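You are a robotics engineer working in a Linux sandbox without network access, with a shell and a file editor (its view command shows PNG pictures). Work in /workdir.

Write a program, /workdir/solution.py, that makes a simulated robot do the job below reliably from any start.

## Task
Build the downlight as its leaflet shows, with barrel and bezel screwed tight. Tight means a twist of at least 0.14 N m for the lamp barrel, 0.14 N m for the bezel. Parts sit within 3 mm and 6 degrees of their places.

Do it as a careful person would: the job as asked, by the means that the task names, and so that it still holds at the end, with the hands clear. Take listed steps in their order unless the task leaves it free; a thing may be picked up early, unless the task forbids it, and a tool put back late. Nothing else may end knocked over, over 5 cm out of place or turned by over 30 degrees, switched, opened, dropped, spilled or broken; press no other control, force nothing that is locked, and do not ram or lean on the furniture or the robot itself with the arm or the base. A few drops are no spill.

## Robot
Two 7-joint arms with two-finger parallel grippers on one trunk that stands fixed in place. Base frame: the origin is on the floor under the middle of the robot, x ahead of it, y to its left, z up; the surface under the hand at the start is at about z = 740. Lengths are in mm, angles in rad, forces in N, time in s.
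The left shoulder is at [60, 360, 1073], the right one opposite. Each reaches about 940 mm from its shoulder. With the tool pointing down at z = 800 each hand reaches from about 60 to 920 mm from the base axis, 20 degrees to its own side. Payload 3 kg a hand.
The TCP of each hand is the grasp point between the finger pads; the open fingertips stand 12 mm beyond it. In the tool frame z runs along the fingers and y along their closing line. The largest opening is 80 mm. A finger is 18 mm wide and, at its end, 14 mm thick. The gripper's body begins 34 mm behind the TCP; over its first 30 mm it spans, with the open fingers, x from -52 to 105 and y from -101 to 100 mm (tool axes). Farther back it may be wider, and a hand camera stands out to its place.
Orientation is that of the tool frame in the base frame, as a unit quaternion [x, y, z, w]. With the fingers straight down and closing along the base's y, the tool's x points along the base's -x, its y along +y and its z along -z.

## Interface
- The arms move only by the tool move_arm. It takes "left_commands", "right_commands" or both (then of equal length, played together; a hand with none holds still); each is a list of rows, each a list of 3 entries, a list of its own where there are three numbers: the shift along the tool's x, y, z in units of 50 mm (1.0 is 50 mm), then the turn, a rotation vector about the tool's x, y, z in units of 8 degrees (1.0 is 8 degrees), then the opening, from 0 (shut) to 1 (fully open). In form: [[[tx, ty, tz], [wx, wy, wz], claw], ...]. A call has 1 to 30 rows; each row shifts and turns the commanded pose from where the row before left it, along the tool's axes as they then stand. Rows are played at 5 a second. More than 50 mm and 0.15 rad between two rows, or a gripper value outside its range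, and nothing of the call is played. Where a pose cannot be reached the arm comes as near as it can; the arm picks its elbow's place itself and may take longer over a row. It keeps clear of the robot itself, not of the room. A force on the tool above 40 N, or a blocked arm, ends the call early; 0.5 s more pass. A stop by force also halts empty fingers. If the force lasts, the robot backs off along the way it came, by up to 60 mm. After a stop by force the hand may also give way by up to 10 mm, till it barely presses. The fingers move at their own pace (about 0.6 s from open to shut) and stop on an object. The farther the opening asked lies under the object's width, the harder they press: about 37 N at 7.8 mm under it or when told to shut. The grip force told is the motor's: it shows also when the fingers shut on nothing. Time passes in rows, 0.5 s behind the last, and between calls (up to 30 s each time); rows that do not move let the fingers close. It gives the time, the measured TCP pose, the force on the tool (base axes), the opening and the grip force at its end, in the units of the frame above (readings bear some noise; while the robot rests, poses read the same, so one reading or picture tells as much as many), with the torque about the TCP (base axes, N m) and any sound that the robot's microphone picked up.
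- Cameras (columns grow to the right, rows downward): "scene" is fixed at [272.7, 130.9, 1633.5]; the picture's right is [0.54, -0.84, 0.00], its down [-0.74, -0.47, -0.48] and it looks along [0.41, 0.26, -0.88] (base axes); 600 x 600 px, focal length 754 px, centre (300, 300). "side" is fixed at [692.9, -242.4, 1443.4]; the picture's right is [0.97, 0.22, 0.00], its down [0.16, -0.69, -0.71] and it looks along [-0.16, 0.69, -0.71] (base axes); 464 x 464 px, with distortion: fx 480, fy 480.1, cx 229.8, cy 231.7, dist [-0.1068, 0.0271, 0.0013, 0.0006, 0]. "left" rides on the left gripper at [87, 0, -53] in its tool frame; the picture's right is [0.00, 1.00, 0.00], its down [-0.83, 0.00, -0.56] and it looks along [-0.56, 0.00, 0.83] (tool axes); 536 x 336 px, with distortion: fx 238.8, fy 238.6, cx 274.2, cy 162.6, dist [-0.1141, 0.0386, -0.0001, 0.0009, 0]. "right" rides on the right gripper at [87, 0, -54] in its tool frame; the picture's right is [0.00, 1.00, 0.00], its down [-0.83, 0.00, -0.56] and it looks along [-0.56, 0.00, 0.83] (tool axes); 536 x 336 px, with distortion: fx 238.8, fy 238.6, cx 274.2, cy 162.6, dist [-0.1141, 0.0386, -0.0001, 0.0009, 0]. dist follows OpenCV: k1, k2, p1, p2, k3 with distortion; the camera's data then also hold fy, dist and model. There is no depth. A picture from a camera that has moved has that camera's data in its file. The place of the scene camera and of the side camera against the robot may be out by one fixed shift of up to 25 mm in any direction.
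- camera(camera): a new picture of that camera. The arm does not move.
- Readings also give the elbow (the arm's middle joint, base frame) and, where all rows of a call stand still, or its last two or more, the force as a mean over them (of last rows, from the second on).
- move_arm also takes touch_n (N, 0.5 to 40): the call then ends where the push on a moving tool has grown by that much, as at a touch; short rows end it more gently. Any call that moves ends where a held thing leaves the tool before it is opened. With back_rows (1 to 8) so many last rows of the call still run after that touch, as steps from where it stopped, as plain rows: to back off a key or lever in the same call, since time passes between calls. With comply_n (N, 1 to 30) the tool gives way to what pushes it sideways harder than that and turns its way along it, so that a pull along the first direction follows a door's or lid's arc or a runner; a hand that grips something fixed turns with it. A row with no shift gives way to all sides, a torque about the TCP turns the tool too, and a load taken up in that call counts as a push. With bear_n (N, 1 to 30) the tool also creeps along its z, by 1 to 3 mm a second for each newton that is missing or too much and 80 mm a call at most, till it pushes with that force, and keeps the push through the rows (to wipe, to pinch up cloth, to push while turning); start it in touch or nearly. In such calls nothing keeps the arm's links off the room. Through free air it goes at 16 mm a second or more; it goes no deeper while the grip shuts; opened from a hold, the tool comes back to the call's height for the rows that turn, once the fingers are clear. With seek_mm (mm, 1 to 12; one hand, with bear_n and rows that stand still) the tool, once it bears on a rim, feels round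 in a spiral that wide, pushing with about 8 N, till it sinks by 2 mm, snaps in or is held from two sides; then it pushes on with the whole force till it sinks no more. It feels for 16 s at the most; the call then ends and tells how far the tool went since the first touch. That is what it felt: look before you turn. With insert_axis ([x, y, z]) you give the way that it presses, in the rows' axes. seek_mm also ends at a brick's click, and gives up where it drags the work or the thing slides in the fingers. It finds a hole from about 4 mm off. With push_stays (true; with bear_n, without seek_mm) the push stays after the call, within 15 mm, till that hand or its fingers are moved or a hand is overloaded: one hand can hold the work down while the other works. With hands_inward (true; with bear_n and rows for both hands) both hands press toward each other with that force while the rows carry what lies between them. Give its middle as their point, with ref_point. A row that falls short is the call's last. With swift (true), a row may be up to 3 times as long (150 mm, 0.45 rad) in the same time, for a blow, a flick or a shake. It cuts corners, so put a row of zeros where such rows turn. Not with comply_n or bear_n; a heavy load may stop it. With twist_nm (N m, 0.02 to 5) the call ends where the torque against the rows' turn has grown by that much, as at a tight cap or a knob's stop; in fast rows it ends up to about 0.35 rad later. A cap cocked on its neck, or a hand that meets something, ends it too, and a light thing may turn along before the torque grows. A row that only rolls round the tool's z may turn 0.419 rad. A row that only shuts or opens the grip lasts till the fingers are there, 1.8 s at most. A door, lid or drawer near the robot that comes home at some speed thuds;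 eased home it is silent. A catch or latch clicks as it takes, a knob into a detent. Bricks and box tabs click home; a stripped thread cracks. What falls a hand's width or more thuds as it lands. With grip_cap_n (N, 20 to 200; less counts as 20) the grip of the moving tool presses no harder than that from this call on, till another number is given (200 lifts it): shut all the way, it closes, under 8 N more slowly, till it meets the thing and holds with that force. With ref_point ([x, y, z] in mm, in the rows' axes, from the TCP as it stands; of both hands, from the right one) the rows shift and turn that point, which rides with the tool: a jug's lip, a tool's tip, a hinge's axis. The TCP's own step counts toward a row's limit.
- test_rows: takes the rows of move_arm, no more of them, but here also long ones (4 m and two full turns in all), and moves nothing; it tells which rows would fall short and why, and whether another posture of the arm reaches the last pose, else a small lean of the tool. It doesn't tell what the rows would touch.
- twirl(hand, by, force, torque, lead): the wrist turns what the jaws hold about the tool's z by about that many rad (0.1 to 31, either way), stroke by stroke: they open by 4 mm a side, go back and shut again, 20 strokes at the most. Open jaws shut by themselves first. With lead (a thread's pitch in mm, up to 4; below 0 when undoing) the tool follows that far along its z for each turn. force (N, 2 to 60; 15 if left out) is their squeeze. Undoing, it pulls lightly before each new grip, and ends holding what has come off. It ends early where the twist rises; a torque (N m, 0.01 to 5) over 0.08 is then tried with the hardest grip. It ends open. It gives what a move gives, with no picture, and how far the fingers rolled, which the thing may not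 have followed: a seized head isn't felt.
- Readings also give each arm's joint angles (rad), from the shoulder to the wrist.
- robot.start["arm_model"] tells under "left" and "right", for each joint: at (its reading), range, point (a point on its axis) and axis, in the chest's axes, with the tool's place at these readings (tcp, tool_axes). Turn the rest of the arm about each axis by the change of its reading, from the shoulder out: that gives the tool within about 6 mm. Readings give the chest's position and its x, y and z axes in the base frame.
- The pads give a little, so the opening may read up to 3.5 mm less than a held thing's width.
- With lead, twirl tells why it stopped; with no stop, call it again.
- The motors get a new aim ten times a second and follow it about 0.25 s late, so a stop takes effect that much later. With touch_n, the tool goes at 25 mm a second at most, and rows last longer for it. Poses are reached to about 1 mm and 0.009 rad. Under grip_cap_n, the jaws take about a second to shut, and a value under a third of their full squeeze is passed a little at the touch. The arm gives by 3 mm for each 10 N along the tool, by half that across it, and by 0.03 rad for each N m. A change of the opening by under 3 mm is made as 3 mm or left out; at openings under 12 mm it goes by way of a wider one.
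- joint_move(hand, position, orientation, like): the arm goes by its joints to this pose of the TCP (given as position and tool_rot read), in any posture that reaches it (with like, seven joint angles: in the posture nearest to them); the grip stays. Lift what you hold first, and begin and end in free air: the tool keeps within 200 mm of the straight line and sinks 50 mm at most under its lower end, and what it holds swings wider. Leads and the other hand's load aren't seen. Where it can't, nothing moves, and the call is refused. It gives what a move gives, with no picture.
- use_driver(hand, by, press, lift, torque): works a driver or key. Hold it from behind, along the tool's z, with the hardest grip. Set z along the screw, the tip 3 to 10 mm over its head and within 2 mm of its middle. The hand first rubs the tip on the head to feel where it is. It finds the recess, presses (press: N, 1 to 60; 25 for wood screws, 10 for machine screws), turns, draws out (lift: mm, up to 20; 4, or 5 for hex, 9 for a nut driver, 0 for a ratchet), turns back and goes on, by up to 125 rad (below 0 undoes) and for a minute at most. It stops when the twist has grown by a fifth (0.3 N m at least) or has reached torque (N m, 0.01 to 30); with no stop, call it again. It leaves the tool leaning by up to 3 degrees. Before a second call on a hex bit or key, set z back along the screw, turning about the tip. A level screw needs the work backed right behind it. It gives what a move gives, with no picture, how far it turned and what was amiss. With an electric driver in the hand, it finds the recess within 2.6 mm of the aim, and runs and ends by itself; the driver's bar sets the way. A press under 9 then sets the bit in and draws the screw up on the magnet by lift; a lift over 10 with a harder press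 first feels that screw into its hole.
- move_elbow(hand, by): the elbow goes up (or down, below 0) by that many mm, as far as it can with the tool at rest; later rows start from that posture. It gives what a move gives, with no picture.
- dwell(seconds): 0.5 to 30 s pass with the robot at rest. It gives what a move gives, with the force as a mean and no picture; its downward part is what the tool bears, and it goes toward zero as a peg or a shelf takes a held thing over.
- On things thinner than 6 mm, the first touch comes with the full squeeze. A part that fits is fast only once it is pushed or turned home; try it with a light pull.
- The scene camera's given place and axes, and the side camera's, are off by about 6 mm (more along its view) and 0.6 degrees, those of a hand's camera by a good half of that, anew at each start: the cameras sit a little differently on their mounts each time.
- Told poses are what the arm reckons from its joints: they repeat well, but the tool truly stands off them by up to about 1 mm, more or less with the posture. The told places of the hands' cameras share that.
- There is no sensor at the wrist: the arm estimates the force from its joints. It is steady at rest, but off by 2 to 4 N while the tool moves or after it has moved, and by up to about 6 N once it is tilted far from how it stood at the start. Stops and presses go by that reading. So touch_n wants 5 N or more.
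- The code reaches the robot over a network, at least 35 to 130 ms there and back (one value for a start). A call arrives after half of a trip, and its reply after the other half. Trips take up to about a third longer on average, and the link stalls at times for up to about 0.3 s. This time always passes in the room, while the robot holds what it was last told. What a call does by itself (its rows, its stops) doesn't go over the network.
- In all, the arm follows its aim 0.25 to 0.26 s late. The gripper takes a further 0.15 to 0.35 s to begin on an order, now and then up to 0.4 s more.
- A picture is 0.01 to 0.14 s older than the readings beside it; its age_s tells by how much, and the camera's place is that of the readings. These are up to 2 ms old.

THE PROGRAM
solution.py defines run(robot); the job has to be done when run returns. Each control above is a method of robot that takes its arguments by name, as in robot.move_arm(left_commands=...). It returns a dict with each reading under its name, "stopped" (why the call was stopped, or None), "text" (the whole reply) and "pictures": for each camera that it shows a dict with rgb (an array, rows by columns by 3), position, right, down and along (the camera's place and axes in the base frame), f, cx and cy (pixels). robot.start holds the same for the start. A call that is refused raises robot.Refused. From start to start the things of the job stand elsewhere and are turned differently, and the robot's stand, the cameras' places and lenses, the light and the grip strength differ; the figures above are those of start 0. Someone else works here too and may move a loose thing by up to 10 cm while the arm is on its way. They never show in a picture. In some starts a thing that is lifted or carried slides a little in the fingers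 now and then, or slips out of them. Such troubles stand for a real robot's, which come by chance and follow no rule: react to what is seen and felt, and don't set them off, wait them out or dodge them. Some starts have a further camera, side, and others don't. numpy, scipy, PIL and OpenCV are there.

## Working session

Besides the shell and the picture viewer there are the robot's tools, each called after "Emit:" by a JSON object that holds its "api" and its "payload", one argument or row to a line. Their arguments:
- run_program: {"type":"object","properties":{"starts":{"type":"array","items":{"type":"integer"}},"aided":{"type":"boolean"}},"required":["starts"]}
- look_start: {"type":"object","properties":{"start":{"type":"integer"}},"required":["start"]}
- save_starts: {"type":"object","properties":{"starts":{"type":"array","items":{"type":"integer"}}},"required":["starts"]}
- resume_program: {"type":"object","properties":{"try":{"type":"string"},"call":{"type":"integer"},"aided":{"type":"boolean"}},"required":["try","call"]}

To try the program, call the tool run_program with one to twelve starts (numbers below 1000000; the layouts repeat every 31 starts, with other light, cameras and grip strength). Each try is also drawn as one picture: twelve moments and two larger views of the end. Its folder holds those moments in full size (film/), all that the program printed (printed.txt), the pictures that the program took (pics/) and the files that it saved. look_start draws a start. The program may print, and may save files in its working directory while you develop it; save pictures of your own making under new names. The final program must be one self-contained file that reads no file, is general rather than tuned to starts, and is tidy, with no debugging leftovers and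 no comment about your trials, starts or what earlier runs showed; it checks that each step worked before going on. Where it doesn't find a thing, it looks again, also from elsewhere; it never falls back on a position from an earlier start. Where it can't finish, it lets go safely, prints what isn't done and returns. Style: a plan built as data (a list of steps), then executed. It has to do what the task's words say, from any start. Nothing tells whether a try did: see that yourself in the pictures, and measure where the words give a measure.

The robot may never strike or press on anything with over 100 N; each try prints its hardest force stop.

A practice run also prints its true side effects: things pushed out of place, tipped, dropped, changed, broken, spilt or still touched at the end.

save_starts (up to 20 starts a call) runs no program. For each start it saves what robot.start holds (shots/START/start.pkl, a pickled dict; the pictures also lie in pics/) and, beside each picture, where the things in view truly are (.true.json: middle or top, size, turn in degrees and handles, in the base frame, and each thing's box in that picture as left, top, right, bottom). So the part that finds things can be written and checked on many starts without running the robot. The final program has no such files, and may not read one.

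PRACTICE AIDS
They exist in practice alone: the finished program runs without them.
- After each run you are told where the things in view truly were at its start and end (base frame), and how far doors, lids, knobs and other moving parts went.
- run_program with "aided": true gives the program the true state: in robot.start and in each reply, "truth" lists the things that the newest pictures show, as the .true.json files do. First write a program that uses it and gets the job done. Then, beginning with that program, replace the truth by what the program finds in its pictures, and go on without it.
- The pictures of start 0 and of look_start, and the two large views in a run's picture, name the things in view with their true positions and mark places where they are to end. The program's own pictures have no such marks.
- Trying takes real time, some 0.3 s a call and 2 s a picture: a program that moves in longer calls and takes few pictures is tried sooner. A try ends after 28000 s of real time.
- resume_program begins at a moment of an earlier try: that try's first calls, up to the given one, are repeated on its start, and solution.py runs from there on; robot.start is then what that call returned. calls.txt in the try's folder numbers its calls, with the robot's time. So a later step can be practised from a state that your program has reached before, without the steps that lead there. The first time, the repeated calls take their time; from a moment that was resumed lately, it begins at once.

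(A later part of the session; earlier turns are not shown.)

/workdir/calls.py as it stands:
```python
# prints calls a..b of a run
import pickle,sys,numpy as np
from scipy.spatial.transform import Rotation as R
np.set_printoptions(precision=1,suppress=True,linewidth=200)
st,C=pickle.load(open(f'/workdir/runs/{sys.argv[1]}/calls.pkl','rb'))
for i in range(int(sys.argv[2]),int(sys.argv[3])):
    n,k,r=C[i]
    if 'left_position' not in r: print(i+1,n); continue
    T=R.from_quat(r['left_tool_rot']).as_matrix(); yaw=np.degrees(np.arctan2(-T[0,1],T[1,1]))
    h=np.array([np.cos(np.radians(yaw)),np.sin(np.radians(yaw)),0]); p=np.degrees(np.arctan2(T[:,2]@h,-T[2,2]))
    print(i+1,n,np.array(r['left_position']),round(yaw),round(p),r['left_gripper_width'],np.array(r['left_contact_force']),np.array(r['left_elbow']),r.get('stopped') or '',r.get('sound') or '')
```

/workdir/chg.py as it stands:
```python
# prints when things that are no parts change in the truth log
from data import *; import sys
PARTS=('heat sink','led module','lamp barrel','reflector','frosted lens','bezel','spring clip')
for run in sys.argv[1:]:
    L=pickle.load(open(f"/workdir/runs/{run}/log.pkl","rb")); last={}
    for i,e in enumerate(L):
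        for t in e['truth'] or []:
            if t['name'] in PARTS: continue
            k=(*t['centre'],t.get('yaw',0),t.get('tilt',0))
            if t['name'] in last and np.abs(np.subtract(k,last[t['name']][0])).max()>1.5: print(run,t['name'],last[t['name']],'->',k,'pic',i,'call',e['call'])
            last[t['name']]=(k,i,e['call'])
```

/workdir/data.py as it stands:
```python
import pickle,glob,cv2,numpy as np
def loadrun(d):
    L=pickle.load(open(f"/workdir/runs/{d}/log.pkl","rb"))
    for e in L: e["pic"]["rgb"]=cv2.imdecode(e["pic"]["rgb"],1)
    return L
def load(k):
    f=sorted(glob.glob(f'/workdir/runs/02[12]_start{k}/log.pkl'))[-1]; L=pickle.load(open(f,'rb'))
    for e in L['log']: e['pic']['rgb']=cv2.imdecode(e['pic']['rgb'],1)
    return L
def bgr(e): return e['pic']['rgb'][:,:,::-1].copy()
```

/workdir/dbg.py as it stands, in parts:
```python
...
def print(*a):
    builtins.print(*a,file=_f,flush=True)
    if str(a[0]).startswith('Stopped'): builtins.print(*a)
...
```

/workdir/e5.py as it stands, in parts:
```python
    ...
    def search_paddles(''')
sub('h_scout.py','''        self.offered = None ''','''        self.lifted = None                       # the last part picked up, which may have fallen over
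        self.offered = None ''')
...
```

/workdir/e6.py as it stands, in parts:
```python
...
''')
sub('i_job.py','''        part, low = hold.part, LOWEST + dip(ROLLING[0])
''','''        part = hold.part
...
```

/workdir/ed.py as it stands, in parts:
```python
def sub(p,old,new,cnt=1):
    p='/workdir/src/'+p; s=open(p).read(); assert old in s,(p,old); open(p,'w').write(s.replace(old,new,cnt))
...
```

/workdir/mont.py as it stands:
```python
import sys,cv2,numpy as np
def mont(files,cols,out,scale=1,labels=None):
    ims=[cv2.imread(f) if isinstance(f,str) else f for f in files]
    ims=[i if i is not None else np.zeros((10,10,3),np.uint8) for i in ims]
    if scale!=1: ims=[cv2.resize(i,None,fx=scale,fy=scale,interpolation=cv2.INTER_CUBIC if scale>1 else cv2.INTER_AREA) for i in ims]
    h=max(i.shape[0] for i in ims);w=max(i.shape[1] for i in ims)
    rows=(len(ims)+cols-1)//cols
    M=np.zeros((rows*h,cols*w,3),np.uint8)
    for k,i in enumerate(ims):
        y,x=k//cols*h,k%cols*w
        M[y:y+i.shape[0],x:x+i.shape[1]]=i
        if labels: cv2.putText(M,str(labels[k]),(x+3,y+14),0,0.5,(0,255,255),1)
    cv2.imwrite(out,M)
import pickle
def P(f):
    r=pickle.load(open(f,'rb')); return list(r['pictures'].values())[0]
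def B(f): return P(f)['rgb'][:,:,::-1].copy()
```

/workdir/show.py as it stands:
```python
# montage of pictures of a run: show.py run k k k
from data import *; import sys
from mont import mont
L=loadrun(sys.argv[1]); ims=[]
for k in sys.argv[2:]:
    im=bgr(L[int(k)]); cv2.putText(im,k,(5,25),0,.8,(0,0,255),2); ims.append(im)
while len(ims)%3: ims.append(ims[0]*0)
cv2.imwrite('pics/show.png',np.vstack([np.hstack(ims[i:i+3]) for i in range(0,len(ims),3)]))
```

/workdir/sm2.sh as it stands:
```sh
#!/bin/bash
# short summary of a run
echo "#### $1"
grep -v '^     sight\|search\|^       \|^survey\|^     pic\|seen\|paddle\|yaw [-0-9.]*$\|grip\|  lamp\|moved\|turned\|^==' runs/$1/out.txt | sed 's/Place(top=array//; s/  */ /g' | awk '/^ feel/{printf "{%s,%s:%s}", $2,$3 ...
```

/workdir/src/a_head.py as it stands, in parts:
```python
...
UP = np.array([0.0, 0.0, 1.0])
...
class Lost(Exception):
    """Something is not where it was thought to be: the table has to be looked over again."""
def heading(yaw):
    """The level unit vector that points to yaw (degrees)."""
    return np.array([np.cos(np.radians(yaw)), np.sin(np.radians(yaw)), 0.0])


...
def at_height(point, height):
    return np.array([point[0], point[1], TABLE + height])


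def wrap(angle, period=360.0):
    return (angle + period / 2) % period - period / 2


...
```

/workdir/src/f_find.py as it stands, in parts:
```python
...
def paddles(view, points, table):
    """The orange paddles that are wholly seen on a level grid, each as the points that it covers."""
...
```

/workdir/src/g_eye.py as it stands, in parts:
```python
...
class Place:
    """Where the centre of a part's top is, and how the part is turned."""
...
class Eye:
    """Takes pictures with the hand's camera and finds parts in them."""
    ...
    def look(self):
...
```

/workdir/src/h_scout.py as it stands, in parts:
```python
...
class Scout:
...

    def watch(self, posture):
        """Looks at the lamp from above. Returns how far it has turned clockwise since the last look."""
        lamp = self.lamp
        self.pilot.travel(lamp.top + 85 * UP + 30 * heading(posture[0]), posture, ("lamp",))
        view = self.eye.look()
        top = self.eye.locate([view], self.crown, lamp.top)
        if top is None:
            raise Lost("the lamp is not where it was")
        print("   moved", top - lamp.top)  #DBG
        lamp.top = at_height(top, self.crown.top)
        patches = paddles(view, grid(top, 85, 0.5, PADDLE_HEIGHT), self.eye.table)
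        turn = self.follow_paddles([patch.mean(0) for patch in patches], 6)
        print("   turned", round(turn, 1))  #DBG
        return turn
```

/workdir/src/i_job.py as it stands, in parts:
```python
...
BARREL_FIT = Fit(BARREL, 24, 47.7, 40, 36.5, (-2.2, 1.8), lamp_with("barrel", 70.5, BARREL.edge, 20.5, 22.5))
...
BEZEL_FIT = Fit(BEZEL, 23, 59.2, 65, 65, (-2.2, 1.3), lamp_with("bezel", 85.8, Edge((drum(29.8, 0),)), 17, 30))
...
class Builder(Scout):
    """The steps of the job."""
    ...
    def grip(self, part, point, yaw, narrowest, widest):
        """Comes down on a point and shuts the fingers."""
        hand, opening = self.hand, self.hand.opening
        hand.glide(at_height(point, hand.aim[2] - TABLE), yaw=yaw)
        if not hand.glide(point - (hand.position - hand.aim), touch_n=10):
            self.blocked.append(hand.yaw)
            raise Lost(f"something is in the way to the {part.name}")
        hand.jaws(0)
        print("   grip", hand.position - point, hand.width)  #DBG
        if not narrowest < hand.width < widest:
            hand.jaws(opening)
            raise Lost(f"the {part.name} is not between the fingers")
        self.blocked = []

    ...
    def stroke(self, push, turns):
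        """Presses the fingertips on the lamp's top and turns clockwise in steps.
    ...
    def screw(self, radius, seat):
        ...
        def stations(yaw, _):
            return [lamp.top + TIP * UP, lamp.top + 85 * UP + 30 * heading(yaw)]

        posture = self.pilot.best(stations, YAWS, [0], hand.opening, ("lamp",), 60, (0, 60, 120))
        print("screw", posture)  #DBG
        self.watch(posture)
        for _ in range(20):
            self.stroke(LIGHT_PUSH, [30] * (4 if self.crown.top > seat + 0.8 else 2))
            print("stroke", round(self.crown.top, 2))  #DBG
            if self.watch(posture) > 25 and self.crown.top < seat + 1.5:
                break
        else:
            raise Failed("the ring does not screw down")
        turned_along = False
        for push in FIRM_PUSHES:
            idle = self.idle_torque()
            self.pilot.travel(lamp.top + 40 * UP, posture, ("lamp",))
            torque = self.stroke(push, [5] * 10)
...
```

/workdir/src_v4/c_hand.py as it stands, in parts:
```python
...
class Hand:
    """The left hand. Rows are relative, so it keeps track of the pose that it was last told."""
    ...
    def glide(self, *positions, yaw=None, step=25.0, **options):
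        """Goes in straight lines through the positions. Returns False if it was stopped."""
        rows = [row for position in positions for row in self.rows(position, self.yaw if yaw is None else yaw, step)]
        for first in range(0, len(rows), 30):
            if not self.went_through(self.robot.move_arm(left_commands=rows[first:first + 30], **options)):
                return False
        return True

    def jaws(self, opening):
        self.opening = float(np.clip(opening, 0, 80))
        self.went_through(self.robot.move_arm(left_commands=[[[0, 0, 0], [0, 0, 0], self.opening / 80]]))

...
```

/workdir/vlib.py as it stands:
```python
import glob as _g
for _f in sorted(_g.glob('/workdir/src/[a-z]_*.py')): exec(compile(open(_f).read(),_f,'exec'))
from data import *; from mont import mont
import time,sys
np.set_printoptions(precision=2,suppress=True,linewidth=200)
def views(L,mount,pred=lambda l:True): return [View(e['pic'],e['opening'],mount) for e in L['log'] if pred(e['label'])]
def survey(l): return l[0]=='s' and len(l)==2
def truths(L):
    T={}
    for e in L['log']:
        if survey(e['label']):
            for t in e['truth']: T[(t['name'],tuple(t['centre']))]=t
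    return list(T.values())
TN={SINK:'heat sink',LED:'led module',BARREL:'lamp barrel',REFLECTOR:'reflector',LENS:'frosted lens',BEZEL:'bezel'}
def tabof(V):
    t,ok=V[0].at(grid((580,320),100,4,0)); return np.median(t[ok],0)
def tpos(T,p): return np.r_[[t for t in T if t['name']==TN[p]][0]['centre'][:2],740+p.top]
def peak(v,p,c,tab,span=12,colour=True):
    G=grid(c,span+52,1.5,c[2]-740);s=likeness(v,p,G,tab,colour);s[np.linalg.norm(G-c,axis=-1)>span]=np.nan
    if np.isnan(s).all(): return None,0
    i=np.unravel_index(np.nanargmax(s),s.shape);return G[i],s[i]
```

```bash
cd /workdir && for s in 16 17 18 19 20 22 23 1; do ./sm2.sh 037_start$s | cut -c1-260 | grep -v '^room\|^mount\|^site\|lies'; done; python3 chg.py 037_start{16,17,18,19,20,22,23,1}
```

```text
#### 037_start16
 travel gap 10.5 0.0 [ 602. 300. 1047. 0. -34. -0.5]

take heat sink [ 0. 0. -0.5] seize first clip 2 [ 8. 0. -0.5] 39.0 29.0
lay down [410.48 479. 740. ] [ 0. 0. -0.5]
examined first clip ([409.89, 473.95, 748.15]), yaw=-90, lie=Lie(height=7.7, tilt=16, roll=0))

take first clip [90. 0. -0.5] put {0.0,0.0:1.6}seize second clip 2 [ 7. 0. -0.5] 39.0 29.0
lay down [410.48 479. 740. ] [15. 0. -0.5]
examined second clip ([408.68, 483.83, 747.88]), yaw=105, lie=Lie(height=7.7, tilt=16, roll=0))

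take second clip [-75. 0. -0.5] put {0.0,0.0:0.8}
take LED module [ 0. 0. -0.5]  STOP move_arm stopped in row 2 (left hand): the force on the tool passed its limit at 40 N (the readings are from after the stop); the commanded pose is now the measured
LOST something is in the way to the LED module

take LED module [-180. -10. -0.1] put {0.0,0.0:0.0}
take barrel [15. 0. -0.5] put {0.0,0.0:2.3}{-0.9,0.0:3.4}{0.9,0.0:-0.5}
screw [60. 0. -0.5] 70.9 70.2 69.8 69.5 69.0 68.3 67.7 67.3 66.9 66.7 T25:0.273/37 
take reflector [-15. 0. -0.5] put {0.0,0.0:1.0}
take lens [45. 0. -0.5] put <s-0.0 0.25>{0.0,0.0:0.6}
take bezel [-15. 20. -0.5] put {0.0,0.0:-1.0}
screw [60. 0. -0.5] 86.1 85.5 84.9 84.4 84.0 83.6 83.2 82.5 82.1 81.9 82.1 82.0 T25:0.1/42 T27:0.166/48 T29:0.254/0 
#### 037_start17
seize first clip 2 [-19. 0. -0.5] 39.0 29.0
lay down [514. 154. 740.] [-135. 0. -0.5]
examined first clip ([517.68, 150.71, 747.83]), yaw=-45, lie=Lie(height=7.7, tilt=16, roll=0))

take first clip [-45. 0. -0.5] put {0.0,0.0:9.8}{-0.9,0.0:0.6}
take second clip [72. 0. -0.5] put {0.0,0.0:-0.2}
take LED module [ 0. 0. -0.5] LOST the LED module is not where it was

take LED module [90. 0. -0.5] put {0.0,0.0:0.4}
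take barrel [-60. 0. -0.5] LOST the barrel slips out of the fingers
 upright? 3 3 [-0.17 0.09 0.7 ] [0.022, 0.107]
examined barrel ([684.49, 380.3 , 774. ]), yaw=0.0, lie=Lie(height=20, tilt=0, roll=0))

take barrel [-60. 0. -0.5] put {0.0,0.0:-0.2}
screw [60. 0. -0.5] 69.3 68.8 68.3 67.9 67.3 66.7 66.6 66.3 66.1 65.7 65.5 65.5 65.3 T25:0.253/37 
take reflector [-30. 10. -0.5] put {0.0,0.0:-1.2}
take lens [15. 0. -0.5] put {0.0,0.0:0.0}
take bezel [60. 0. -0.5] put <s1.4 0.61><s1.4 0.49>{0.0,0.0:-0.3}
screw [60. 0. -0.5] 84.5 83.9 83.6 83.1 82.5 82.0 81.7 81.6 81.2 80.8 80.9 80.6 80.5 80.6 T25:0.189/40 
#### 037_start18

take heat sink [ 0. 0. -0.5] 
take first clip [71. 10. -0.5] put {0.0,0.0:0.8}
take second clip [72. 0. -0.5] put {0.0,0.0:9.6}{-0.9,0.0:9.7}{0.9,0.0:-0.5}
take LED module [ 0. 0. -0.5] put {0.0,0.0:5.5}{-0.9,0.0:5.9}{0.9,0.0:-0.4}
take barrel [ 0. 0. -0.5] put {0.0,0.0:-0.3}
screw [60. 0. -0.5] 69.6 69.1 68.8 68.0 67.6 67.3 66.8 66.4 66.1 65.9 65.6 65.5 T25:0.212/38 
take reflector [75. 0. -0.5] put {0.0,0.0:-1.3}
take lens [-15. 0. -0.5] put {0.0,0.0:0.1}
take bezel [105. 0. -0.5] put {0.0,0.0:-0.5}
screw [60. 0. -0.5] 84.8 84.2 83.6 83.2 82.8 82.4 81.9 81.8 81.3 81.1 80.9 80.8 T25:0.236/36 
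#### 037_start19

take heat sink [ 0. 0. -0.5] seize first clip 2 [ 1. 0. -0.5] 39.0 29.0
lay down [590.34 275. 740. ] [-105. 0. -0.5]
 STOP joint_move stopped (left hand): the held thing left the tool; the commanded pose is now the measured one time_s: 124.7 left_position: [592.0, 274.9, 855.0] left_too
LOST the first clip slips out of the fingers
examined first clip ([662.3 , 261.36, 744.83]), yaw=-12, lie=Lie(height=5, tilt=0, roll=180))
seize first clip 1 [-12. 0. -0.5] 14.2 13.5
lay down [590.34 275. 740. ] [-165. 0. -0.5]
examined first clip ([590.43, 275.25, 745.08]), yaw=-165, lie=Lie(height=5, tilt=0, roll=180))
seize first clip 0 [-75. 25. -0.5] 39.0 13.5
lay down [590.34 275. 740. ] [-105. -50. -0.5]
examined first clip ([586.2 , 285.83, 749.9 ]), yaw=159, lie=Lie(height=10.5, tilt=0, roll=90))
seize first clip 0 [-111. 25. -0.5] 39.0 13.5
lay down [590.34 275. 740. ] [-105. -50. -0.5]
examined first clip ([578.96, 280.06, 747.69]), yaw=156, lie=Lie(height=7.7, tilt=16, roll=0))

take first clip [-24. -10. -0.5] put {0.0,0.0:0.5}seize second clip 2 [ 0. 0. -0.5] 39.0 29.0
lay down [590.34 300. 740. ] [75. 0. -0.5]
examined second clip ([581.66, 305.5 , 747.58]), yaw=165, lie=Lie(height=7.7, tilt=16, roll=0))

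take second clip [-15. -10. -0.5] put {0.0,0.0:10.0}{-0.9,0.0:10.0}{0.9,0.0:0.1}
take LED module [ 0. 0. -0.5] put {0.0,0.0:-0.2}
take barrel [ 0. 0. -0.5] put {0.0,0.0:0.1}
screw [60. 0. -0.5] 69.8 69.1 68.8 68.3 67.8 67.3 66.7 66.7 66.2 66.0 65.9 65.8 T25:0.237/38 
take reflector [-45. -10. -0.5] put {0.0,0.0:-0.9}
take lens [30. 0. -0.5] put {0.0,0.0:-0.1}
take bezel [ 0. 0. -0.5] put {0.0,0.0:-1.1}
screw [60. 0. -0.5] 85.0 84.3 83.8 83.6 83.1 82.5 82.2 81.3 81.2 81.0 80.8 81.0 80.9 80.8 T25:0.155/42 T27:0.281/0 
#### 037_start20

take first clip [89. 0. -0.5] put {0.0,0.0:-0.4}
take second clip [-90. 0. -0.5] put {0.0,0.0:9.9}{-0.9,0.0:-0.3}
take LED module [ 0. 0. -0.5] put <s3.0 0.66><s3.0 0.7>{0.0,0.0:-0.2}
take barrel [ 0. 0. -0.5] put {0.0,0.0:-0.0}
screw [60. 0. -0.5] 69.9 69.2 68.6 68.3 67.8 67.2 66.8 66.6 66.4 65.9 65.7 66.0 T25:0.238/38 
take reflector [90. 0. -0.5] put {0.0,0.0:-1.5}
take lens [ 0. 0. -0.5] put <s5.2 0.48><s5.0 0.45>{0.0,0.0:0.3}
take bezel [-30. 0. -0.5] put {0.0,0.0:1.4}{-0.9,0.0:-0.5}
screw [60. 0. -0.5] 84.9 84.4 83.9 83.5 82.9 82.5 81.9 81.7 81.3 81.2 81.1 81.1 80.8 T25:0.175/40 T27:0.267/48 
#### 037_start22

take heat sink [75. 20. -0.5] 
take first clip [-56. 0. -0.5] put {0.0,0.0:-0.5}
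take second clip [-57. 0. -0.5] put {0.0,0.0:-0.5}
take LED module [-30. 0. -0.5] put {0.0,0.0:5.6}{-0.9,0.0:-1.0}
take barrel [15. 0. -0.5] LOST the barrel is not where it was

take barrel [ 0. 0. -0.5] put {0.0,0.0:-0.3}
screw [60. 0. -0.5] 70.4 69.6 69.5 68.8 68.2 67.9 67.4 66.9 66.4 66.5 T25:0.14/39 T27:0.16/49 T29:0.367/49 
take reflector [-30. 0. -0.5] put {0.0,0.0:-0.3}
take lens [-60. 0. -0.5] put {0.0,0.0:0.2}
take bezel [ 0. 0. -0.5] put {0.0,0.0:-0.6}
screw [60. 0. -0.5] 85.3 84.8 84.4 84.0 83.7 83.0 82.8 82.1 81.9 81.8 81.4 81.4 T25:0.185/49 
#### 037_start23

take first clip [55. 0. -0.5] put {0.0,0.0:9.8}{-0.9,0.0:-0.2}
take second clip [-124. 0. -0.5] put {0.0,0.0:10.4}{-0.9,0.0:0.8}
take LED module [75. 20. -0.5] put {0.0,0.0:-0.3}
take barrel [ 0. 0. -0.5] put {0.0,0.0:-0.4}
screw [60. 0. -0.5] 68.7 68.3 67.6 67.1 66.7 66.7 66.3 66.1 65.8 65.8 65.5 64.9 64.6 64.8 T25:0.183/37 
take reflector [ 0. 0. -0.5] put {0.0,0.0:-1.6}
take lens [-45. 0. -0.5]  STOP move_arm stopped in row 4 (left hand): the held thing left the tool; the commanded pose is now the measured one time_s: 538.4 left_position: [794.7, 276.8, 843.9] l
LOST the lens slips out of the fingers
 upright? 3 3 [-0.15 0.06 -0.16] [0.003, 0.003]
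examined lens ([794.71, 278.44, 752. ]), yaw=0.0, lie=Lie(height=20, tilt=0, roll=0))

take lens [-45. 0. -0.5] put {0.0,0.0:1.1}
take bezel [-105. 0. -0.5] put {0.0,0.0:-0.5}
screw [60. 0. -0.5] 83.8 83.4 82.9 82.2 81.9 81.5 81.5 81.3 81.0 80.8 80.5 80.2 80.0 79.9 T25:0.212/37 
#### 037_start1

take heat sink [ 0. 0. -0.5] 
take first clip [-62. 0. -0.5] put {0.0,0.0:-0.4}
take second clip [116. 10. -0.5] put {0.0,0.0:-0.1}
take LED module [ 0. 10. -0.5] put {0.0,0.0:-0.3}
take barrel [ 0. 0. -0.5] put {0.0,0.0:0.0}
screw [60. 0. -0.5] 69.8 69.3 68.7 68.4 67.7 67.3 67.0 66.2 65.7 65.7 65.8 T25:0.295/39 
take reflector [ 0. 0. -0.5] put {0.0,0.0:-0.1}
take lens [75. 0. -0.5] put {0.0,0.0:-0.2}
take bezel [-60. 0. -0.5] put {0.0,0.0:-0.2}
screw [60. 0. -0.5] 84.9 84.6 84.1 83.4 83.2 82.4 82.1 81.7 81.6 81.2 81.3 80.9 80.8 80.8 T25:0.257/42 
037_start16 clip holder ((662.0, 467.0, 748.0, -83.0, 0), 18, 77) -> (661.0, 469.0, 748.0, -83.0, 0) pic 19 call 111
037_start16 clip holder ((661.0, 469.0, 748.0, -83.0, 0), 27, 158) -> (662.0, 467.0, 748.0, -83.0, 0) pic 28 call 193
037_start19 clip holder ((711.0, 263.0, 748.0, -90.0, 0), 40, 260) -> (711.0, 261.0, 748.0, -90.0, 0) pic 41 call 295
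```

```bash
cd /workdir && grep -n -A14 'take LED' runs/037_start16/out.txt | cut -c1-200 | head -40
```

```text
273:take LED module [ 0.   0.  -0.5]
274-     pic 37 call 246 ('sink', 601, 353, 763, 120, 0) ('clip', 577, 393, 762, 120, 5) ('clip', 624, 313, 762, -60, 4)
275-     sight LED module 0.93 (0.99, array([482.25, 315.75, 747.5 ]))
276-   seen [ 0.88 -0.41  0.  ]
277-     pic 38 call 248 ('sink', 601, 353, 763, 120, 0) ('clip', 577, 393, 762, 120, 5) ('clip', 624, 313, 762, -60, 4)
278-     sight LED module 0.92 (1.0, array([483.03, 316.  , 747.5 ]))
279-   seen [0.77 0.25 0.  ]
280-      STOP move_arm stopped in row 2 (left hand): the force on the tool passed its limit at 40 N (the readings are from after the stop); the commanded pose is now the measured one time_s: 289.9 le
281-LOST something is in the way to the LED module
282-     pic 39 call 255 ('sink', 601, 353, 763, 120, 0) ('clip', 577, 393, 762, 120, 5) ('clip', 624, 313, 762, -60, 4)
283-     pic 40 call 259 ('sink', 601, 353, 763, 120, 0) ('clip', 577, 393, 762, 120, 5) ('clip', 624, 313, 762, -60, 4)
284-     pic 41 call 262 ('sink', 601, 353, 763, 120, 0) ('clip', 577, 393, 762, 120, 5) ('clip', 624, 313, 762, -60, 4)
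285-     pic 42 call 266 ('sink', 601, 353, 763, 120, 0) ('clip', 577, 393, 762, 120, 5) ('clip', 624, 313, 762, -60, 4)
286-   paddle at [573.58 401.54 768.32] 3
287-   paddle at [629.84 306.3  768.6 ] 3
--
316:take LED module [-180.   -10.    -0.1]
317-     pic 43 call 271 ('sink', 601, 353, 763, 120, 0) ('clip', 577, 393, 762, 120, 5) ('clip', 624, 313, 762, -60, 4)
318-     sight LED module 0.93 (1.0, array([481.23, 316.28, 747.5 ]))
319-   seen [ 0.13 -0.12  0.  ]
320-     pic 44 call 273 ('sink', 601, 353, 763, 120, 0) ('clip', 577, 393, 762, 120, 5) ('clip', 624, 313, 762, -60, 4)
321-     sight LED module 0.92 (0.98, array([480.48, 315.93, 747.5 ]))
322-   seen [0.75 0.34 0.  ]
323-   grip [-0.18 -1.03 -0.18] 32.6
324-     pic 45 call 277 ('sink', 601, 353, 763, 120, 0) ('clip', 577, 393, 762, 120, 5) ('clip', 624, 313, 762, -60, 4)
325-     pic 46 call 283 ('sink', 601, 353, 763, 120, 0) ('module', 624, 313, 869, 120, 10) ('clip', 577, 393, 762, 120, 5) ('clip', 624, 313, 762, -60, 4)
326-     pic 47 call 285 ('sink', 601, 353, 763, 120, 0) ('module', 602, 352, 844, 120, 10) ('clip', 577, 393, 762, 120, 5) ('clip', 624, 313, 762, -60, 4)
327-     sight heat sink 0.95 (0.98, array([601.83, 353.9 , 780.  ]))
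328-     sight heat sink 0.85 (0.94, array([601.82, 353.69, 780.  ]))
329-   lamp [601.75 353.92 780.31] [0.04 0.   0.31]
330-put LED module 0 [-59.96 -10.    -0.5 ] [ -0.15  -0.   -14.7 ] Place(top=array([601.75, 353.92, 780.  ]), yaw=120.57260649943973, lie=Lie(height=20, tilt=0, roll=0))
```

```bash
cd /workdir && python3 calls.py 037_start16 241 254; python3 - <<'EOF'
import pickle,numpy as np
np.set_printoptions(precision=2,suppress=True,linewidth=200)
st,C=pickle.load(open('runs/037_start16/calls.pkl','rb'))
for i in range(243,252):
    n,k,r=C[i]
    if 'left_position' in r: print(i+1,n,np.array(r['left_joint angles']),r['time_s'],{a:b for a,b in k.items() if a not in('like','orientation')})
import glob
for f in sorted(glob.glob('runs/03[017]_*/calls.pkl')+glob.glob('runs/02[89]_*/calls.pkl')):
    st,C=pickle.load(open(f,'rb')); last=None; out=[]
    for i,(n,k,r) in enumerate(C):
        if 'left_position' not in r: continue
        q=np.array(r['left_joint angles'])
        if last is not None and n=='move_arm' and abs(q[4]-last[4])>0.5: out.append((i+1,round(last[5],2),round(q[5],2),round(q[4]-last[4],1),int(np.linalg.norm(r['left_contact_force']))))
        last=q
    if out: print(f[5:-10],len(out),out[:5])
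EOF
cat runs/037_start16/calls.txt | sed -n 248,252p | cut -c1-400
```

```text
242 joint_move [600.2 354.9 854.8] 30 0 26.6 [ 0.6  1.  -2.3] [ 239.   303.8 1339.9]  
243 camera
244 move_arm [600.7 355.3 855. ] 30 0 50.6 [ 0.8  1.  -2.3] [ 240.   303.9 1339.9]  
245 joint_move [481.  316.3 852.1] 0 0 50.6 [ 1.8 -0.7 -3.4] [ 167.   334.1 1379.8]  
246 camera
247 move_arm [481.8 315.8 793.3] 0 0 50.6 [ 0.2 -0.3 -1.3] [ 221.1  304.9 1351.9]  
248 camera
249 move_arm [483.1 315.8 793.2] 0 0 50.6 [ 0.4 -0.2 -1.3] [ 221.1  304.9 1351.9]  
250 move_arm [482.9 315.8 753.8] 0 0 50.6 [ 0.1  0.6 -0.9] [ 254.9  295.1 1326.9] stopped in row 2 (left hand): the force on the tool passed its limit at 40 N (the readings are from after the stop); the commanded pose is now the measured one 
251 move_arm [482.2 316.  889.3] 0 0 50.6 [ 0.6  0.9 -1.8] [ 137.   354.9 1389.9]  
252 move_arm [482.5 316.4 889.8] 0 0 80.0 [ 0.9  0.7 -1. ] [ 137.1  356.  1390.1]  
253 joint_move [566.2 371.4 922.4] -30 -13 80.0 [ 1.  -1.1 -3.1] [ 199.1  329.2 1367.1]  
254 joint_move [649.  426.  955.3] -60 -25 80.0 [ 1.1  1.7 -1.5] [ 254.9  314.  1331.1]  
244 move_arm [ 0.5   0.38 -0.48  2.25  0.31  0.58  0.32] 283.7 {'left_commands': [[[0, 0, 0], [0, 0, 0], 0.63625]]}
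245 joint_move [ 0.56  0.1  -0.44  2.66  0.11  0.4   0.02] 285.1 {'hand': 'left', 'position': [481.37004270147446, 316.1570939644376, 852.5]}
247 move_arm [ 0.47  0.3  -0.3   2.61  0.34  0.27 -0.13] 286.5 {'left_commands': [[[-0.006, -0.004, 0.39799999999999996], [0.0, 0.01432388280832692, -0.00954925520555128], 0.63625], [[-0.006, -0.004, 0.39799999999999996], [0.0, 0.01432388280832692, -0.00954925520555128], 0.63625], [[-0.008, -0.002, 0.396], [0.0, 0.01432388280832692, -0.00954925520555128], 0.63625]]}
249 move_arm [ 0.47  0.3  -0.3   2.61  0.34  0.27 -0.13] 287.4 {'left_commands': [[[-0.016, 0.004, 0.0], [-1.744094014368839e-20, 9.31801886942208e-18, -5.301176874253859e-19], 0.63625]]}
250 move_arm [ 0.4   0.43 -0.2   2.57  0.47  0.18 -0.24] 289.9 {'left_commands': [[[0.0, 0.002, 0.39799999999999996], [6.735086514358764e-37, -3.4483642953516873e-34, 4.310455369189609e-35], 0.63625], [[0.002, 0.002, 0.396], [6.735086514358764e-37, -3.4483642953516873e-34, 4.310455369189609e-35], 0.63625]], 'touch_n': 10}
251 move_arm [ 0.61 -0.02 -0.51  2.64 -0.02  0.52  0.13] 291.6 {'left_commands': [[[0.004, 0.0, -0.45399999999999996], [0.0024253655065398613, 1.9692439050698167e-08, 1.938356051961375e-05], 0.63625], [[0.004, 0.0, -0.45399999999999996], [0.0024253655065398613, 1.9692439050698167e-08, 1.938356051961375e-05], 0.63625], [[0.004, 0.002, -0.45399999999999996], [0.0024253655065398613, 1.9692439050698167e-08, 1.938356051961375e-05], 0.63625], [[0.004, 0.0, -0.45399999999999996], [0.0024253655065398613, 1.9692439050698167e-08, 1.938356051961375e-05], 0.63625], [[0.002, 0.0, -0.45399999999999996], [0.0024253655065398613, 1.9692439050698167e-08, 1.938356051961375e-05], 0.63625], [[0.004, 0.002, -0.45399999999999996], [0.0024253655065398613, 1.9692439050698167e-08, 1.938356051961375e-05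], 0.63625]]}
252 move_arm [ 0.61 -0.02 -0.51  2.64 -0.02  0.52  0.13] 292.8 {'left_commands': [[[0, 0, 0], [0, 0, 0], 1.0]]}
030_start14 3 [(231, np.float64(0.34), np.float64(0.15), np.float64(0.6), 0), (238, np.float64(0.1), np.float64(0.44), np.float64(-0.8), 1), (285, np.float64(0.24), np.float64(0.49), np.float64(-0.6), 1)]
030_start15 4 [(142, np.float64(0.29), np.float64(0.14), np.float64(0.5), 1), (151, np.float64(0.06), np.float64(0.24), np.float64(-0.5), 1), (167, np.float64(0.34), np.float64(0.14), np.float64(0.6), 1), (173, np.float64(0.09), np.float64(0.44), np.float64(-0.9), 1)]
030_start16 12 [(171, np.float64(0.36), np.float64(0.19), np.float64(0.5), 1), (177, np.float64(0.14), np.float64(0.43), np.float64(-0.8), 2), (180, np.float64(0.31), np.float64(0.18), np.float64(0.5), 1), (199, np.float64(0.24), np.float64(0.5), np.float64(-0.6), 3), (285, np.float64(0.36), np.float64(0.19), np.float64(0.5), 0)]
030_start9 1 [(481, np.float64(0.15), np.float64(0.48), np.float64(-0.7), 1)]
031_start14 2 [(139, np.float64(0.34), np.float64(0.14), np.float64(0.6), 1), (146, np.float64(0.11), np.float64(0.44), np.float64(-0.8), 2)]
031_start21 2 [(131, np.float64(0.32), np.float64(0.18), np.float64(-0.6), 1), (695, np.float64(0.22), np.float64(0.5), np.float64(-0.7), 1)]
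037_start16 2 [(127, np.float64(0.12), np.float64(0.44), np.float64(-0.7), 1), (211, np.float64(0.12), np.float64(0.43), np.float64(-0.7), 2)]
037_start19 1 [(412, np.float64(0.13), np.float64(0.47), np.float64(-0.7), 2)]
248 286.6 s camera
249 287.4 s move_arm
250 289.9 s move_arm
251 291.6 s move_arm
252 292.8 s move_arm
```

```bash
cd /workdir && for s in 16 19; do tail -48 runs/037_start$s/out.txt | grep -E 'pic|tighten|turned|stroke' | cut -c1-330; done; python3 show.py 037_start16 -3 -2 -1
```

```text
     pic 111 call 800 ('sink', 601, 344, 763, 164, 0) ('module', 601, 344, 784, 162, 0) ('clip', 557, 358, 762, 164, 4) ('clip', 646, 331, 762, -16, 4) ('reflector', 601, 344, 800, -42, 0) ('lens', 601, 345, 813, -106, 0) ('barrel', 601, 344, 789, -133, 0) ('bezel', 601, 344, 811, 131, 0)
   turned 41.7
tighten 25 0.1 0.211 42 81.8
     pic 112 call 828 ('sink', 602, 343, 763, 115, 0) ('module', 601, 344, 784, 113, 0) ('clip', 582, 385, 762, 115, 4) ('clip', 621, 301, 762, -65, 4) ('reflector', 601, 343, 800, -91, 0) ('lens', 601, 344, 813, -154, 0) ('barrel', 602, 343, 789, 179, 0) ('bezel', 602, 343, 811, 82, 0)
   turned 48.1
tighten 27 0.166 0.172 48 81.90000000000002
     pic 113 call 856 ('sink', 602, 343, 763, 66, 0) ('module', 602, 343, 784, 65, 0) ('clip', 621, 385, 762, 66, 4) ('clip', 584, 300, 762, -114, 4) ('reflector', 602, 343, 800, -140, 0) ('lens', 603, 343, 813, 157, 0) ('barrel', 602, 343, 789, 130, 0) ('bezel', 602, 343, 811, 34, 0)
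   turned 0.0
tighten 29 0.254 0.138 0 81.8
stroke 80.9
     pic 118 call 870 ('sink', 515, 160, 763, -136, 0) ('module', 515, 159, 784, -138, 0) ('clip', 482, 127, 762, -136, 4) ('clip', 549, 192, 762, 44, 4) ('reflector', 515, 160, 800, -74, 0) ('lens', 515, 160, 813, -179, 0) ('barrel', 515, 160, 789, -40, 0) ('bezel', 515, 160, 811, 148, 0)
   turned 0.0
stroke 80.8
     pic 119 call 880 ('sink', 515, 159, 763, -179, 0) ('module', 515, 159, 784, 178, 0) ('clip', 469, 159, 762, -179, 4) ('clip', 562, 159, 762, 1, 4) ('reflector', 515, 159, 800, -118, 0) ('lens', 515, 160, 813, 137, 0) ('barrel', 515, 159, 789, -83, 0) ('bezel', 515, 159, 811, 105, 0)
   turned 121.4
     pic 120 call 908 ('sink', 515, 157, 763, 138, 0) ('module', 515, 157, 784, 135, 0) ('clip', 481, 188, 762, 138, 4) ('clip', 550, 126, 762, -42, 4) ('reflector', 515, 157, 800, -160, 0) ('lens', 516, 158, 813, 95, 0) ('barrel', 515, 157, 789, -126, 0) ('bezel', 515, 157, 811, 56, 0)
   turned 42.4
tighten 25 0.155 0.171 42 80.90000000000002
     pic 121 call 936 ('sink', 516, 156, 763, 89, 0) ('module', 516, 156, 784, 87, 0) ('clip', 516, 202, 762, 89, 4) ('clip', 515, 109, 762, -91, 4) ('reflector', 516, 156, 800, 151, 0) ('lens', 517, 156, 813, 46, 0) ('barrel', 516, 156, 789, -174, 0) ('bezel', 516, 156, 811, 8, 0)
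   turned 0.0
tighten 27 0.281 0.086 0 80.8
```

View /workdir/pics/show.png

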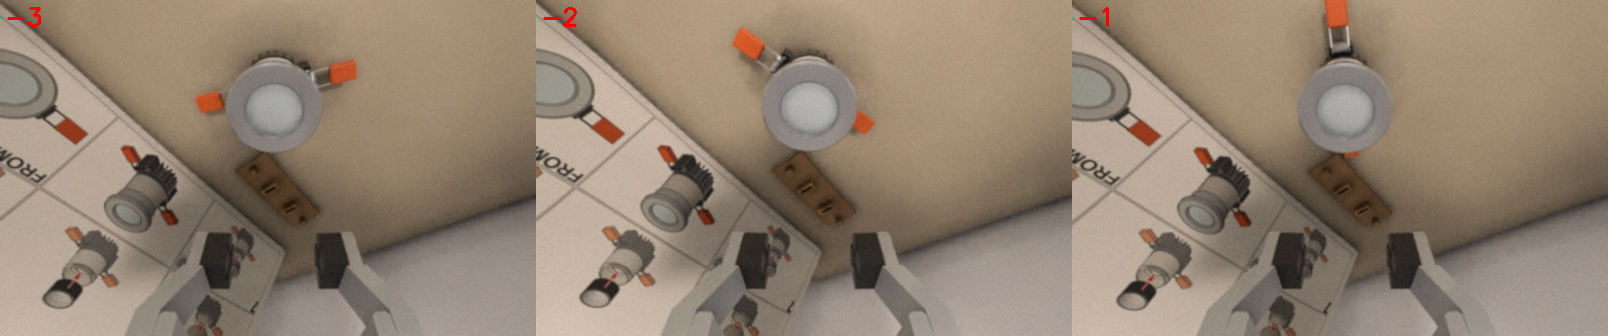

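```bash
cd /workdir && python3 - <<'EOF'
from ed import *
sub('i_job.py','''        if not hand.glide(point - (hand.position - hand.aim), touch_n=10):
            self.blocked.append(hand.yaw)
            raise Lost(f"something is in the way to the {part.name}")
''','''        aim = point - (hand.position - hand.aim)
        if not (hand.glide(aim + 2.5 * UP, touch_n=10) and hand.glide(aim, step=1)):
            self.blocked.append(hand.yaw)
            raise Lost(f"something is in the way to the {part.name}")
''')
sub('i_job.py','seat + 1.5','seat + 2')
sub('i_job.py','lamp.top + 85 * UP + 30 * heading(yaw)]','self.lookout(yaw)]')
sub('h_scout.py','lamp.top + 85 * UP + 30 * heading(posture[0])','self.lookout(posture[0])')
sub('h_scout.py','    def watch(','''    def lookout(self, yaw):
        """Where the hand sees the lamp's top and, however the lamp is turned, one of its paddles."""
        return self.lamp.top + 85 * UP + 15 * heading(yaw)

    def watch(''')
EOF
cat > exp_rev.py <<'EOF'


def run(robot):
    b = Builder.__new__(Builder)
    b.hand = hand = Hand(robot)
    hand.opening = hand.width
    b.eye, b.creep = Eye(hand), np.zeros(3)

    def truth():
        b.eye.look()
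        return {t["name"]: t for t in _log[-1]["truth"]}

    T = truth()
    done = "bezel" in T and T["bezel"]["centre"][2] > 800
    b.crown = BEZEL_FIT.crown if done else BARREL_FIT.crown
    hand.jaws(36 if done else 28.8)
    for push in (8, 11, 14, 17, 20, 24, 28):
        b.lamp = Place(at_height(T["heat sink"]["centre"], 81.3 if done else 66))
        yaw = hand.yaw
        hand.glide(b.lamp.top + 60 * UP, yaw=yaw - 40)
        b.stroke(push, [-5] * 8)
        hand.glide(b.lamp.top + 85 * UP + 15 * heading(yaw), yaw=yaw)
        T = truth()
        y = [T[n]["yaw"] for n in ("heat sink", "lamp barrel") + ("bezel",) * done]
        builtins.print("push", push, "sink", y[0], "relative", wrap(np.diff(y)))
EOF
./build.sh exp_rev.py dbg.py; grep -n -B3 '== put the reflector' runs/037_start22/out.txt | cut -c1-100; grep -B3 '== put the reflector' runs/037_start17/out.txt | cut -c1-100
```

```text
1647 solution.py
478-   moved [ 0.15 -1.32  0.  ]
479-   turned 49.4
480-tighten 29 0.367 0.117 49 65.90000000000002
481:== put the reflector in
   moved [ 0.48 -0.26  0.  ]
   turned 37.2
tighten 25 0.253 -0.025 37 65.19999999999997
== put the reflector in
```

Emit:
{"api": "resume_program", "payload": {
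  "try": "037_start17",
  "call": 778,
  "aided": true
}}

```text
start 17: the program ran to its end; ended at 932 s after 114 calls; force stops 0; side effects: none; picture: runs/038_start17/film.png
truly, at the start (base frame, mm): heat sink middle [625.0, 175.0, 763.0], turned 17.0 degrees; led module middle [570.0, 386.0, 744.0], turned -71.0 degrees; spring clip middle [758.0, 317.0, 754.0], turned -109.0 degrees; spring clip middle [782.0, 390.0, 754.0], turned 71.0 degrees; reflector middle [577.0, 250.0, 750.0], turned -60.0 degrees; frosted lens middle [680.0, 305.0, 746.0], turned 17.0 degrees; lamp barrel middle [684.0, 380.0, 757.0], turned -8.0 degrees; bezel middle [739.0, 217.0, 750.0], turned -64.0 degrees; green plug middle [592.0, -22.0, 746.0], turned 90.0 degrees; yellow plug middle [644.0, -22.0, 746.0], turned 90.0 degrees; red plug middle [540.0, -22.0, 746.0], turned 90.0 degrees; blue plug middle [488.0, -22.0, 746.0], turned 90.0 degrees; downlight leaflet middle [938.0, 231.0, 873.0], turned -89.0 degrees
truly, at the end (base frame, mm): heat sink middle [635.0, 169.0, 763.0], turned -28.0 degrees; led module middle [636.0, 169.0, 784.0], turned 153.0 degrees; spring clip middle [594.0, 191.0, 762.0], turned 152.0 degrees; spring clip middle [676.0, 147.0, 762.0], turned -28.0 degrees; reflector middle [635.0, 169.0, 800.0], turned -14.0 degrees; frosted lens middle [636.0, 169.0, 813.0], turned 64.0 degrees; lamp barrel middle [635.0, 169.0, 789.0], turned -43.0 degrees; bezel middle [635.0, 169.0, 811.0], turned 46.0 degrees; yellow plug middle [644.0, -22.0, 746.0], turned 90.0 degrees; green plug middle [592.0, -22.0, 746.0], turned 90.0 degrees; clip holder middle [770.0, 354.0, 748.0], turned -109.0 degrees; red plug middle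 [540.0, -22.0, 746.0], turned 90.0 degrees; blue plug middle [488.0, -22.0, 746.0], turned 90.0 degrees; downlight leaflet middle [938.0, 231.0, 873.0], turned -89.0 degrees
push 8 sink 175.0 relative [-20.  24.]
push 11 sink -151.0 relative [-19.  24.]
push 14 sink -115.0 relative [-19.  24.]
push 17 sink -77.0 relative [-19.  25.]
push 20 sink -42.0 relative [-17.  26.]
push 24 sink -28.0 relative [-15.  49.]
push 28 sink -28.0 relative [-15.  89.]
```

View /workdir/runs/037_start18/film.png

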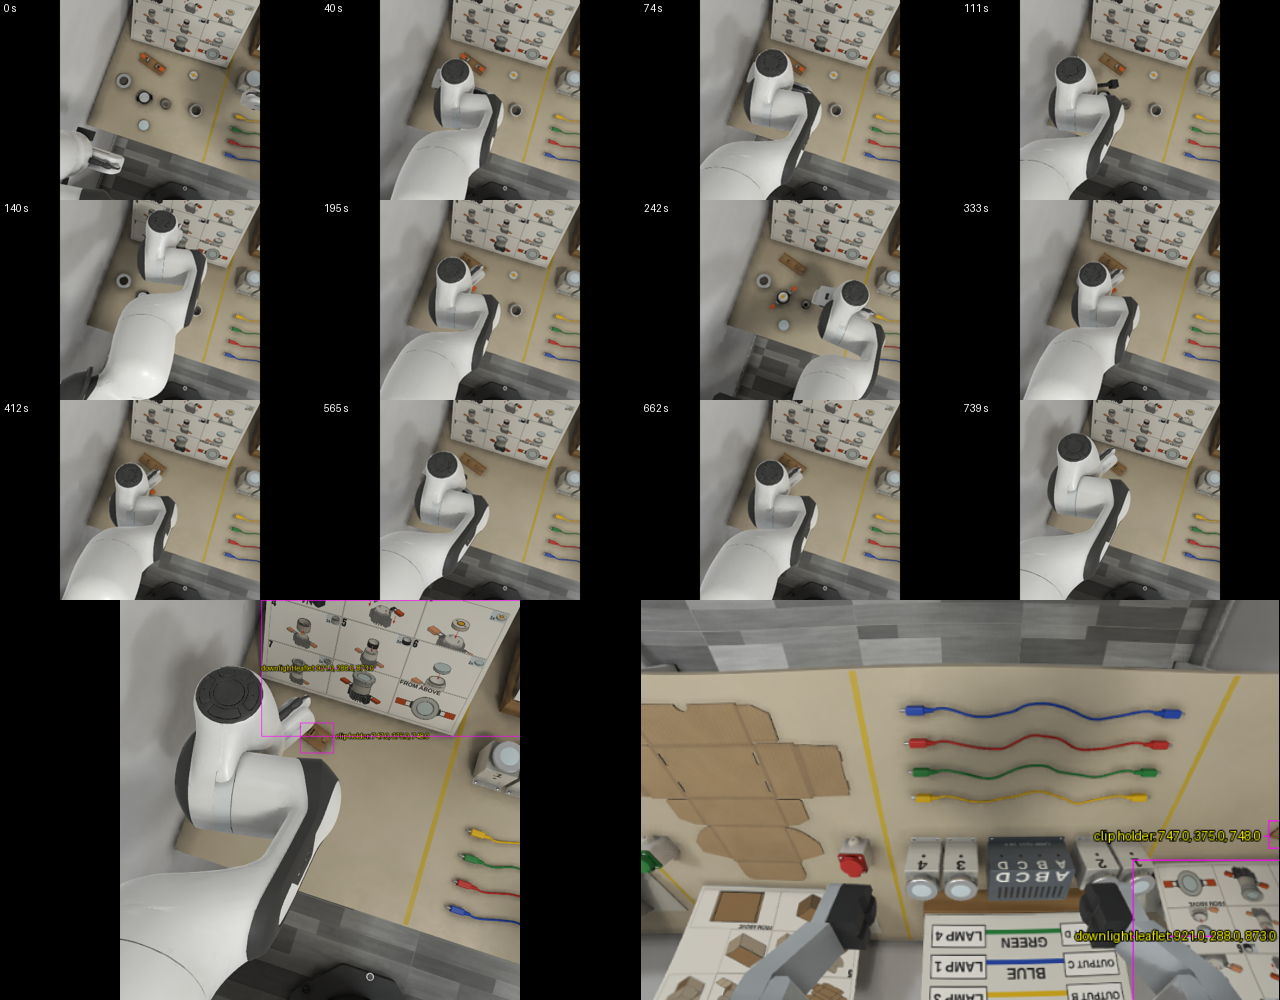

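```bash
cd /workdir && ls -t pics | head -60 | tr '\n' ' '; ls runs/037_start18 runs/037_start18/film | head -30; python3 - <<'EOF'
from vlib import *
import json
L=loadrun('037_start18')
for t in L[-1]['truth']:
    if t['name'] in ('spring clip','heat sink','bezel'): print(t)
import pickle
st,C=pickle.load(open('runs/037_start18/calls.pkl','rb'))
print({k for n,a,r in C for k in r})
EOF
```

```text
show.png t54.png t52.png litter.png m.png a.png b.png m_b.png m_a.png m1.png m2.png l.png runs/037_start18:
calls.pkl
calls.txt
film
film.png
log.pkl
out.txt
pics
printed.txt
solution.py

runs/037_start18/film:
00_0s.png
01_40s.png
02_74s.png
03_111s.png
04_140s.png
05_195s.png
06_242s.png
07_333s.png
08_412s.png
09_565s.png
10_662s.png
11_739s.png
{'name': 'heat sink', 'centre': [595.0, 368.0, 763.0], 'size': [64.0, 50.0, 46.0], 'yaw': 130.0, 'tilt': 0, 'foot_top_z': [740.0, 786.0]}
{'name': 'spring clip', 'centre': [565.0, 403.0, 762.0], 'size': [39.0, 15.0, 18.0], 'yaw': 130.0, 'tilt': 4, 'foot_top_z': [751.0, 772.0]}
{'name': 'spring clip', 'centre': [625.0, 332.0, 762.0], 'size': [39.0, 15.0, 18.0], 'yaw': -50.0, 'tilt': 4, 'foot_top_z': [751.0, 772.0]}
{'name': 'bezel', 'centre': [595.0, 368.0, 811.0], 'size': [60.0, 60.0, 21.0], 'yaw': 101.0, 'tilt': 0, 'foot_top_z': [800.0, 821.0]}
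{'right_elbow', 'right_grasp_force', 'left_mean force', 'right_mean force', 'right_gripper_width', 'right_tool_rot', 'right_joint angles', 'taken', 'left_ft_torque', 'stopped', 'time_s', 'chest axes', 'left_tool_rot', 'left_grasp_force', "right joints allow a turn about the tool's z of", 'left_elbow', 'left_contact_force', "left joints allow a turn about the tool's z of", 'right_ft_torque', 'left_gripper_width', 'left_position', 'left_joint angles', 'right_position', 'chest position', 'right_contact_force'}
```

```bash
cd /workdir && python3 - <<'EOF'
import cv2,numpy as np,glob
from data import *
a=cv2.imread('start0/pics/000_scene.png'); 
L=loadrun('037_start18')
ims=[cv2.resize(bgr(L[k]),None,fx=1.6,fy=1.6,interpolation=cv2.INTER_CUBIC) for k in (1,-1)]
s=cv2.imread('runs/037_start18/film/00_0s.png'); print(s.shape)
c=cv2.resize(s[0:230,190:560],None,fx=4.6,fy=4.6,interpolation=cv2.INTER_CUBIC)
top=np.hstack(ims); c=cv2.copyMakeBorder(c,0,0,0,top.shape[1]-c.shape[1],0)
cv2.imwrite('pics/a.png',np.vstack([top,c]))
EOF
```

```text
(400, 640, 3)
```

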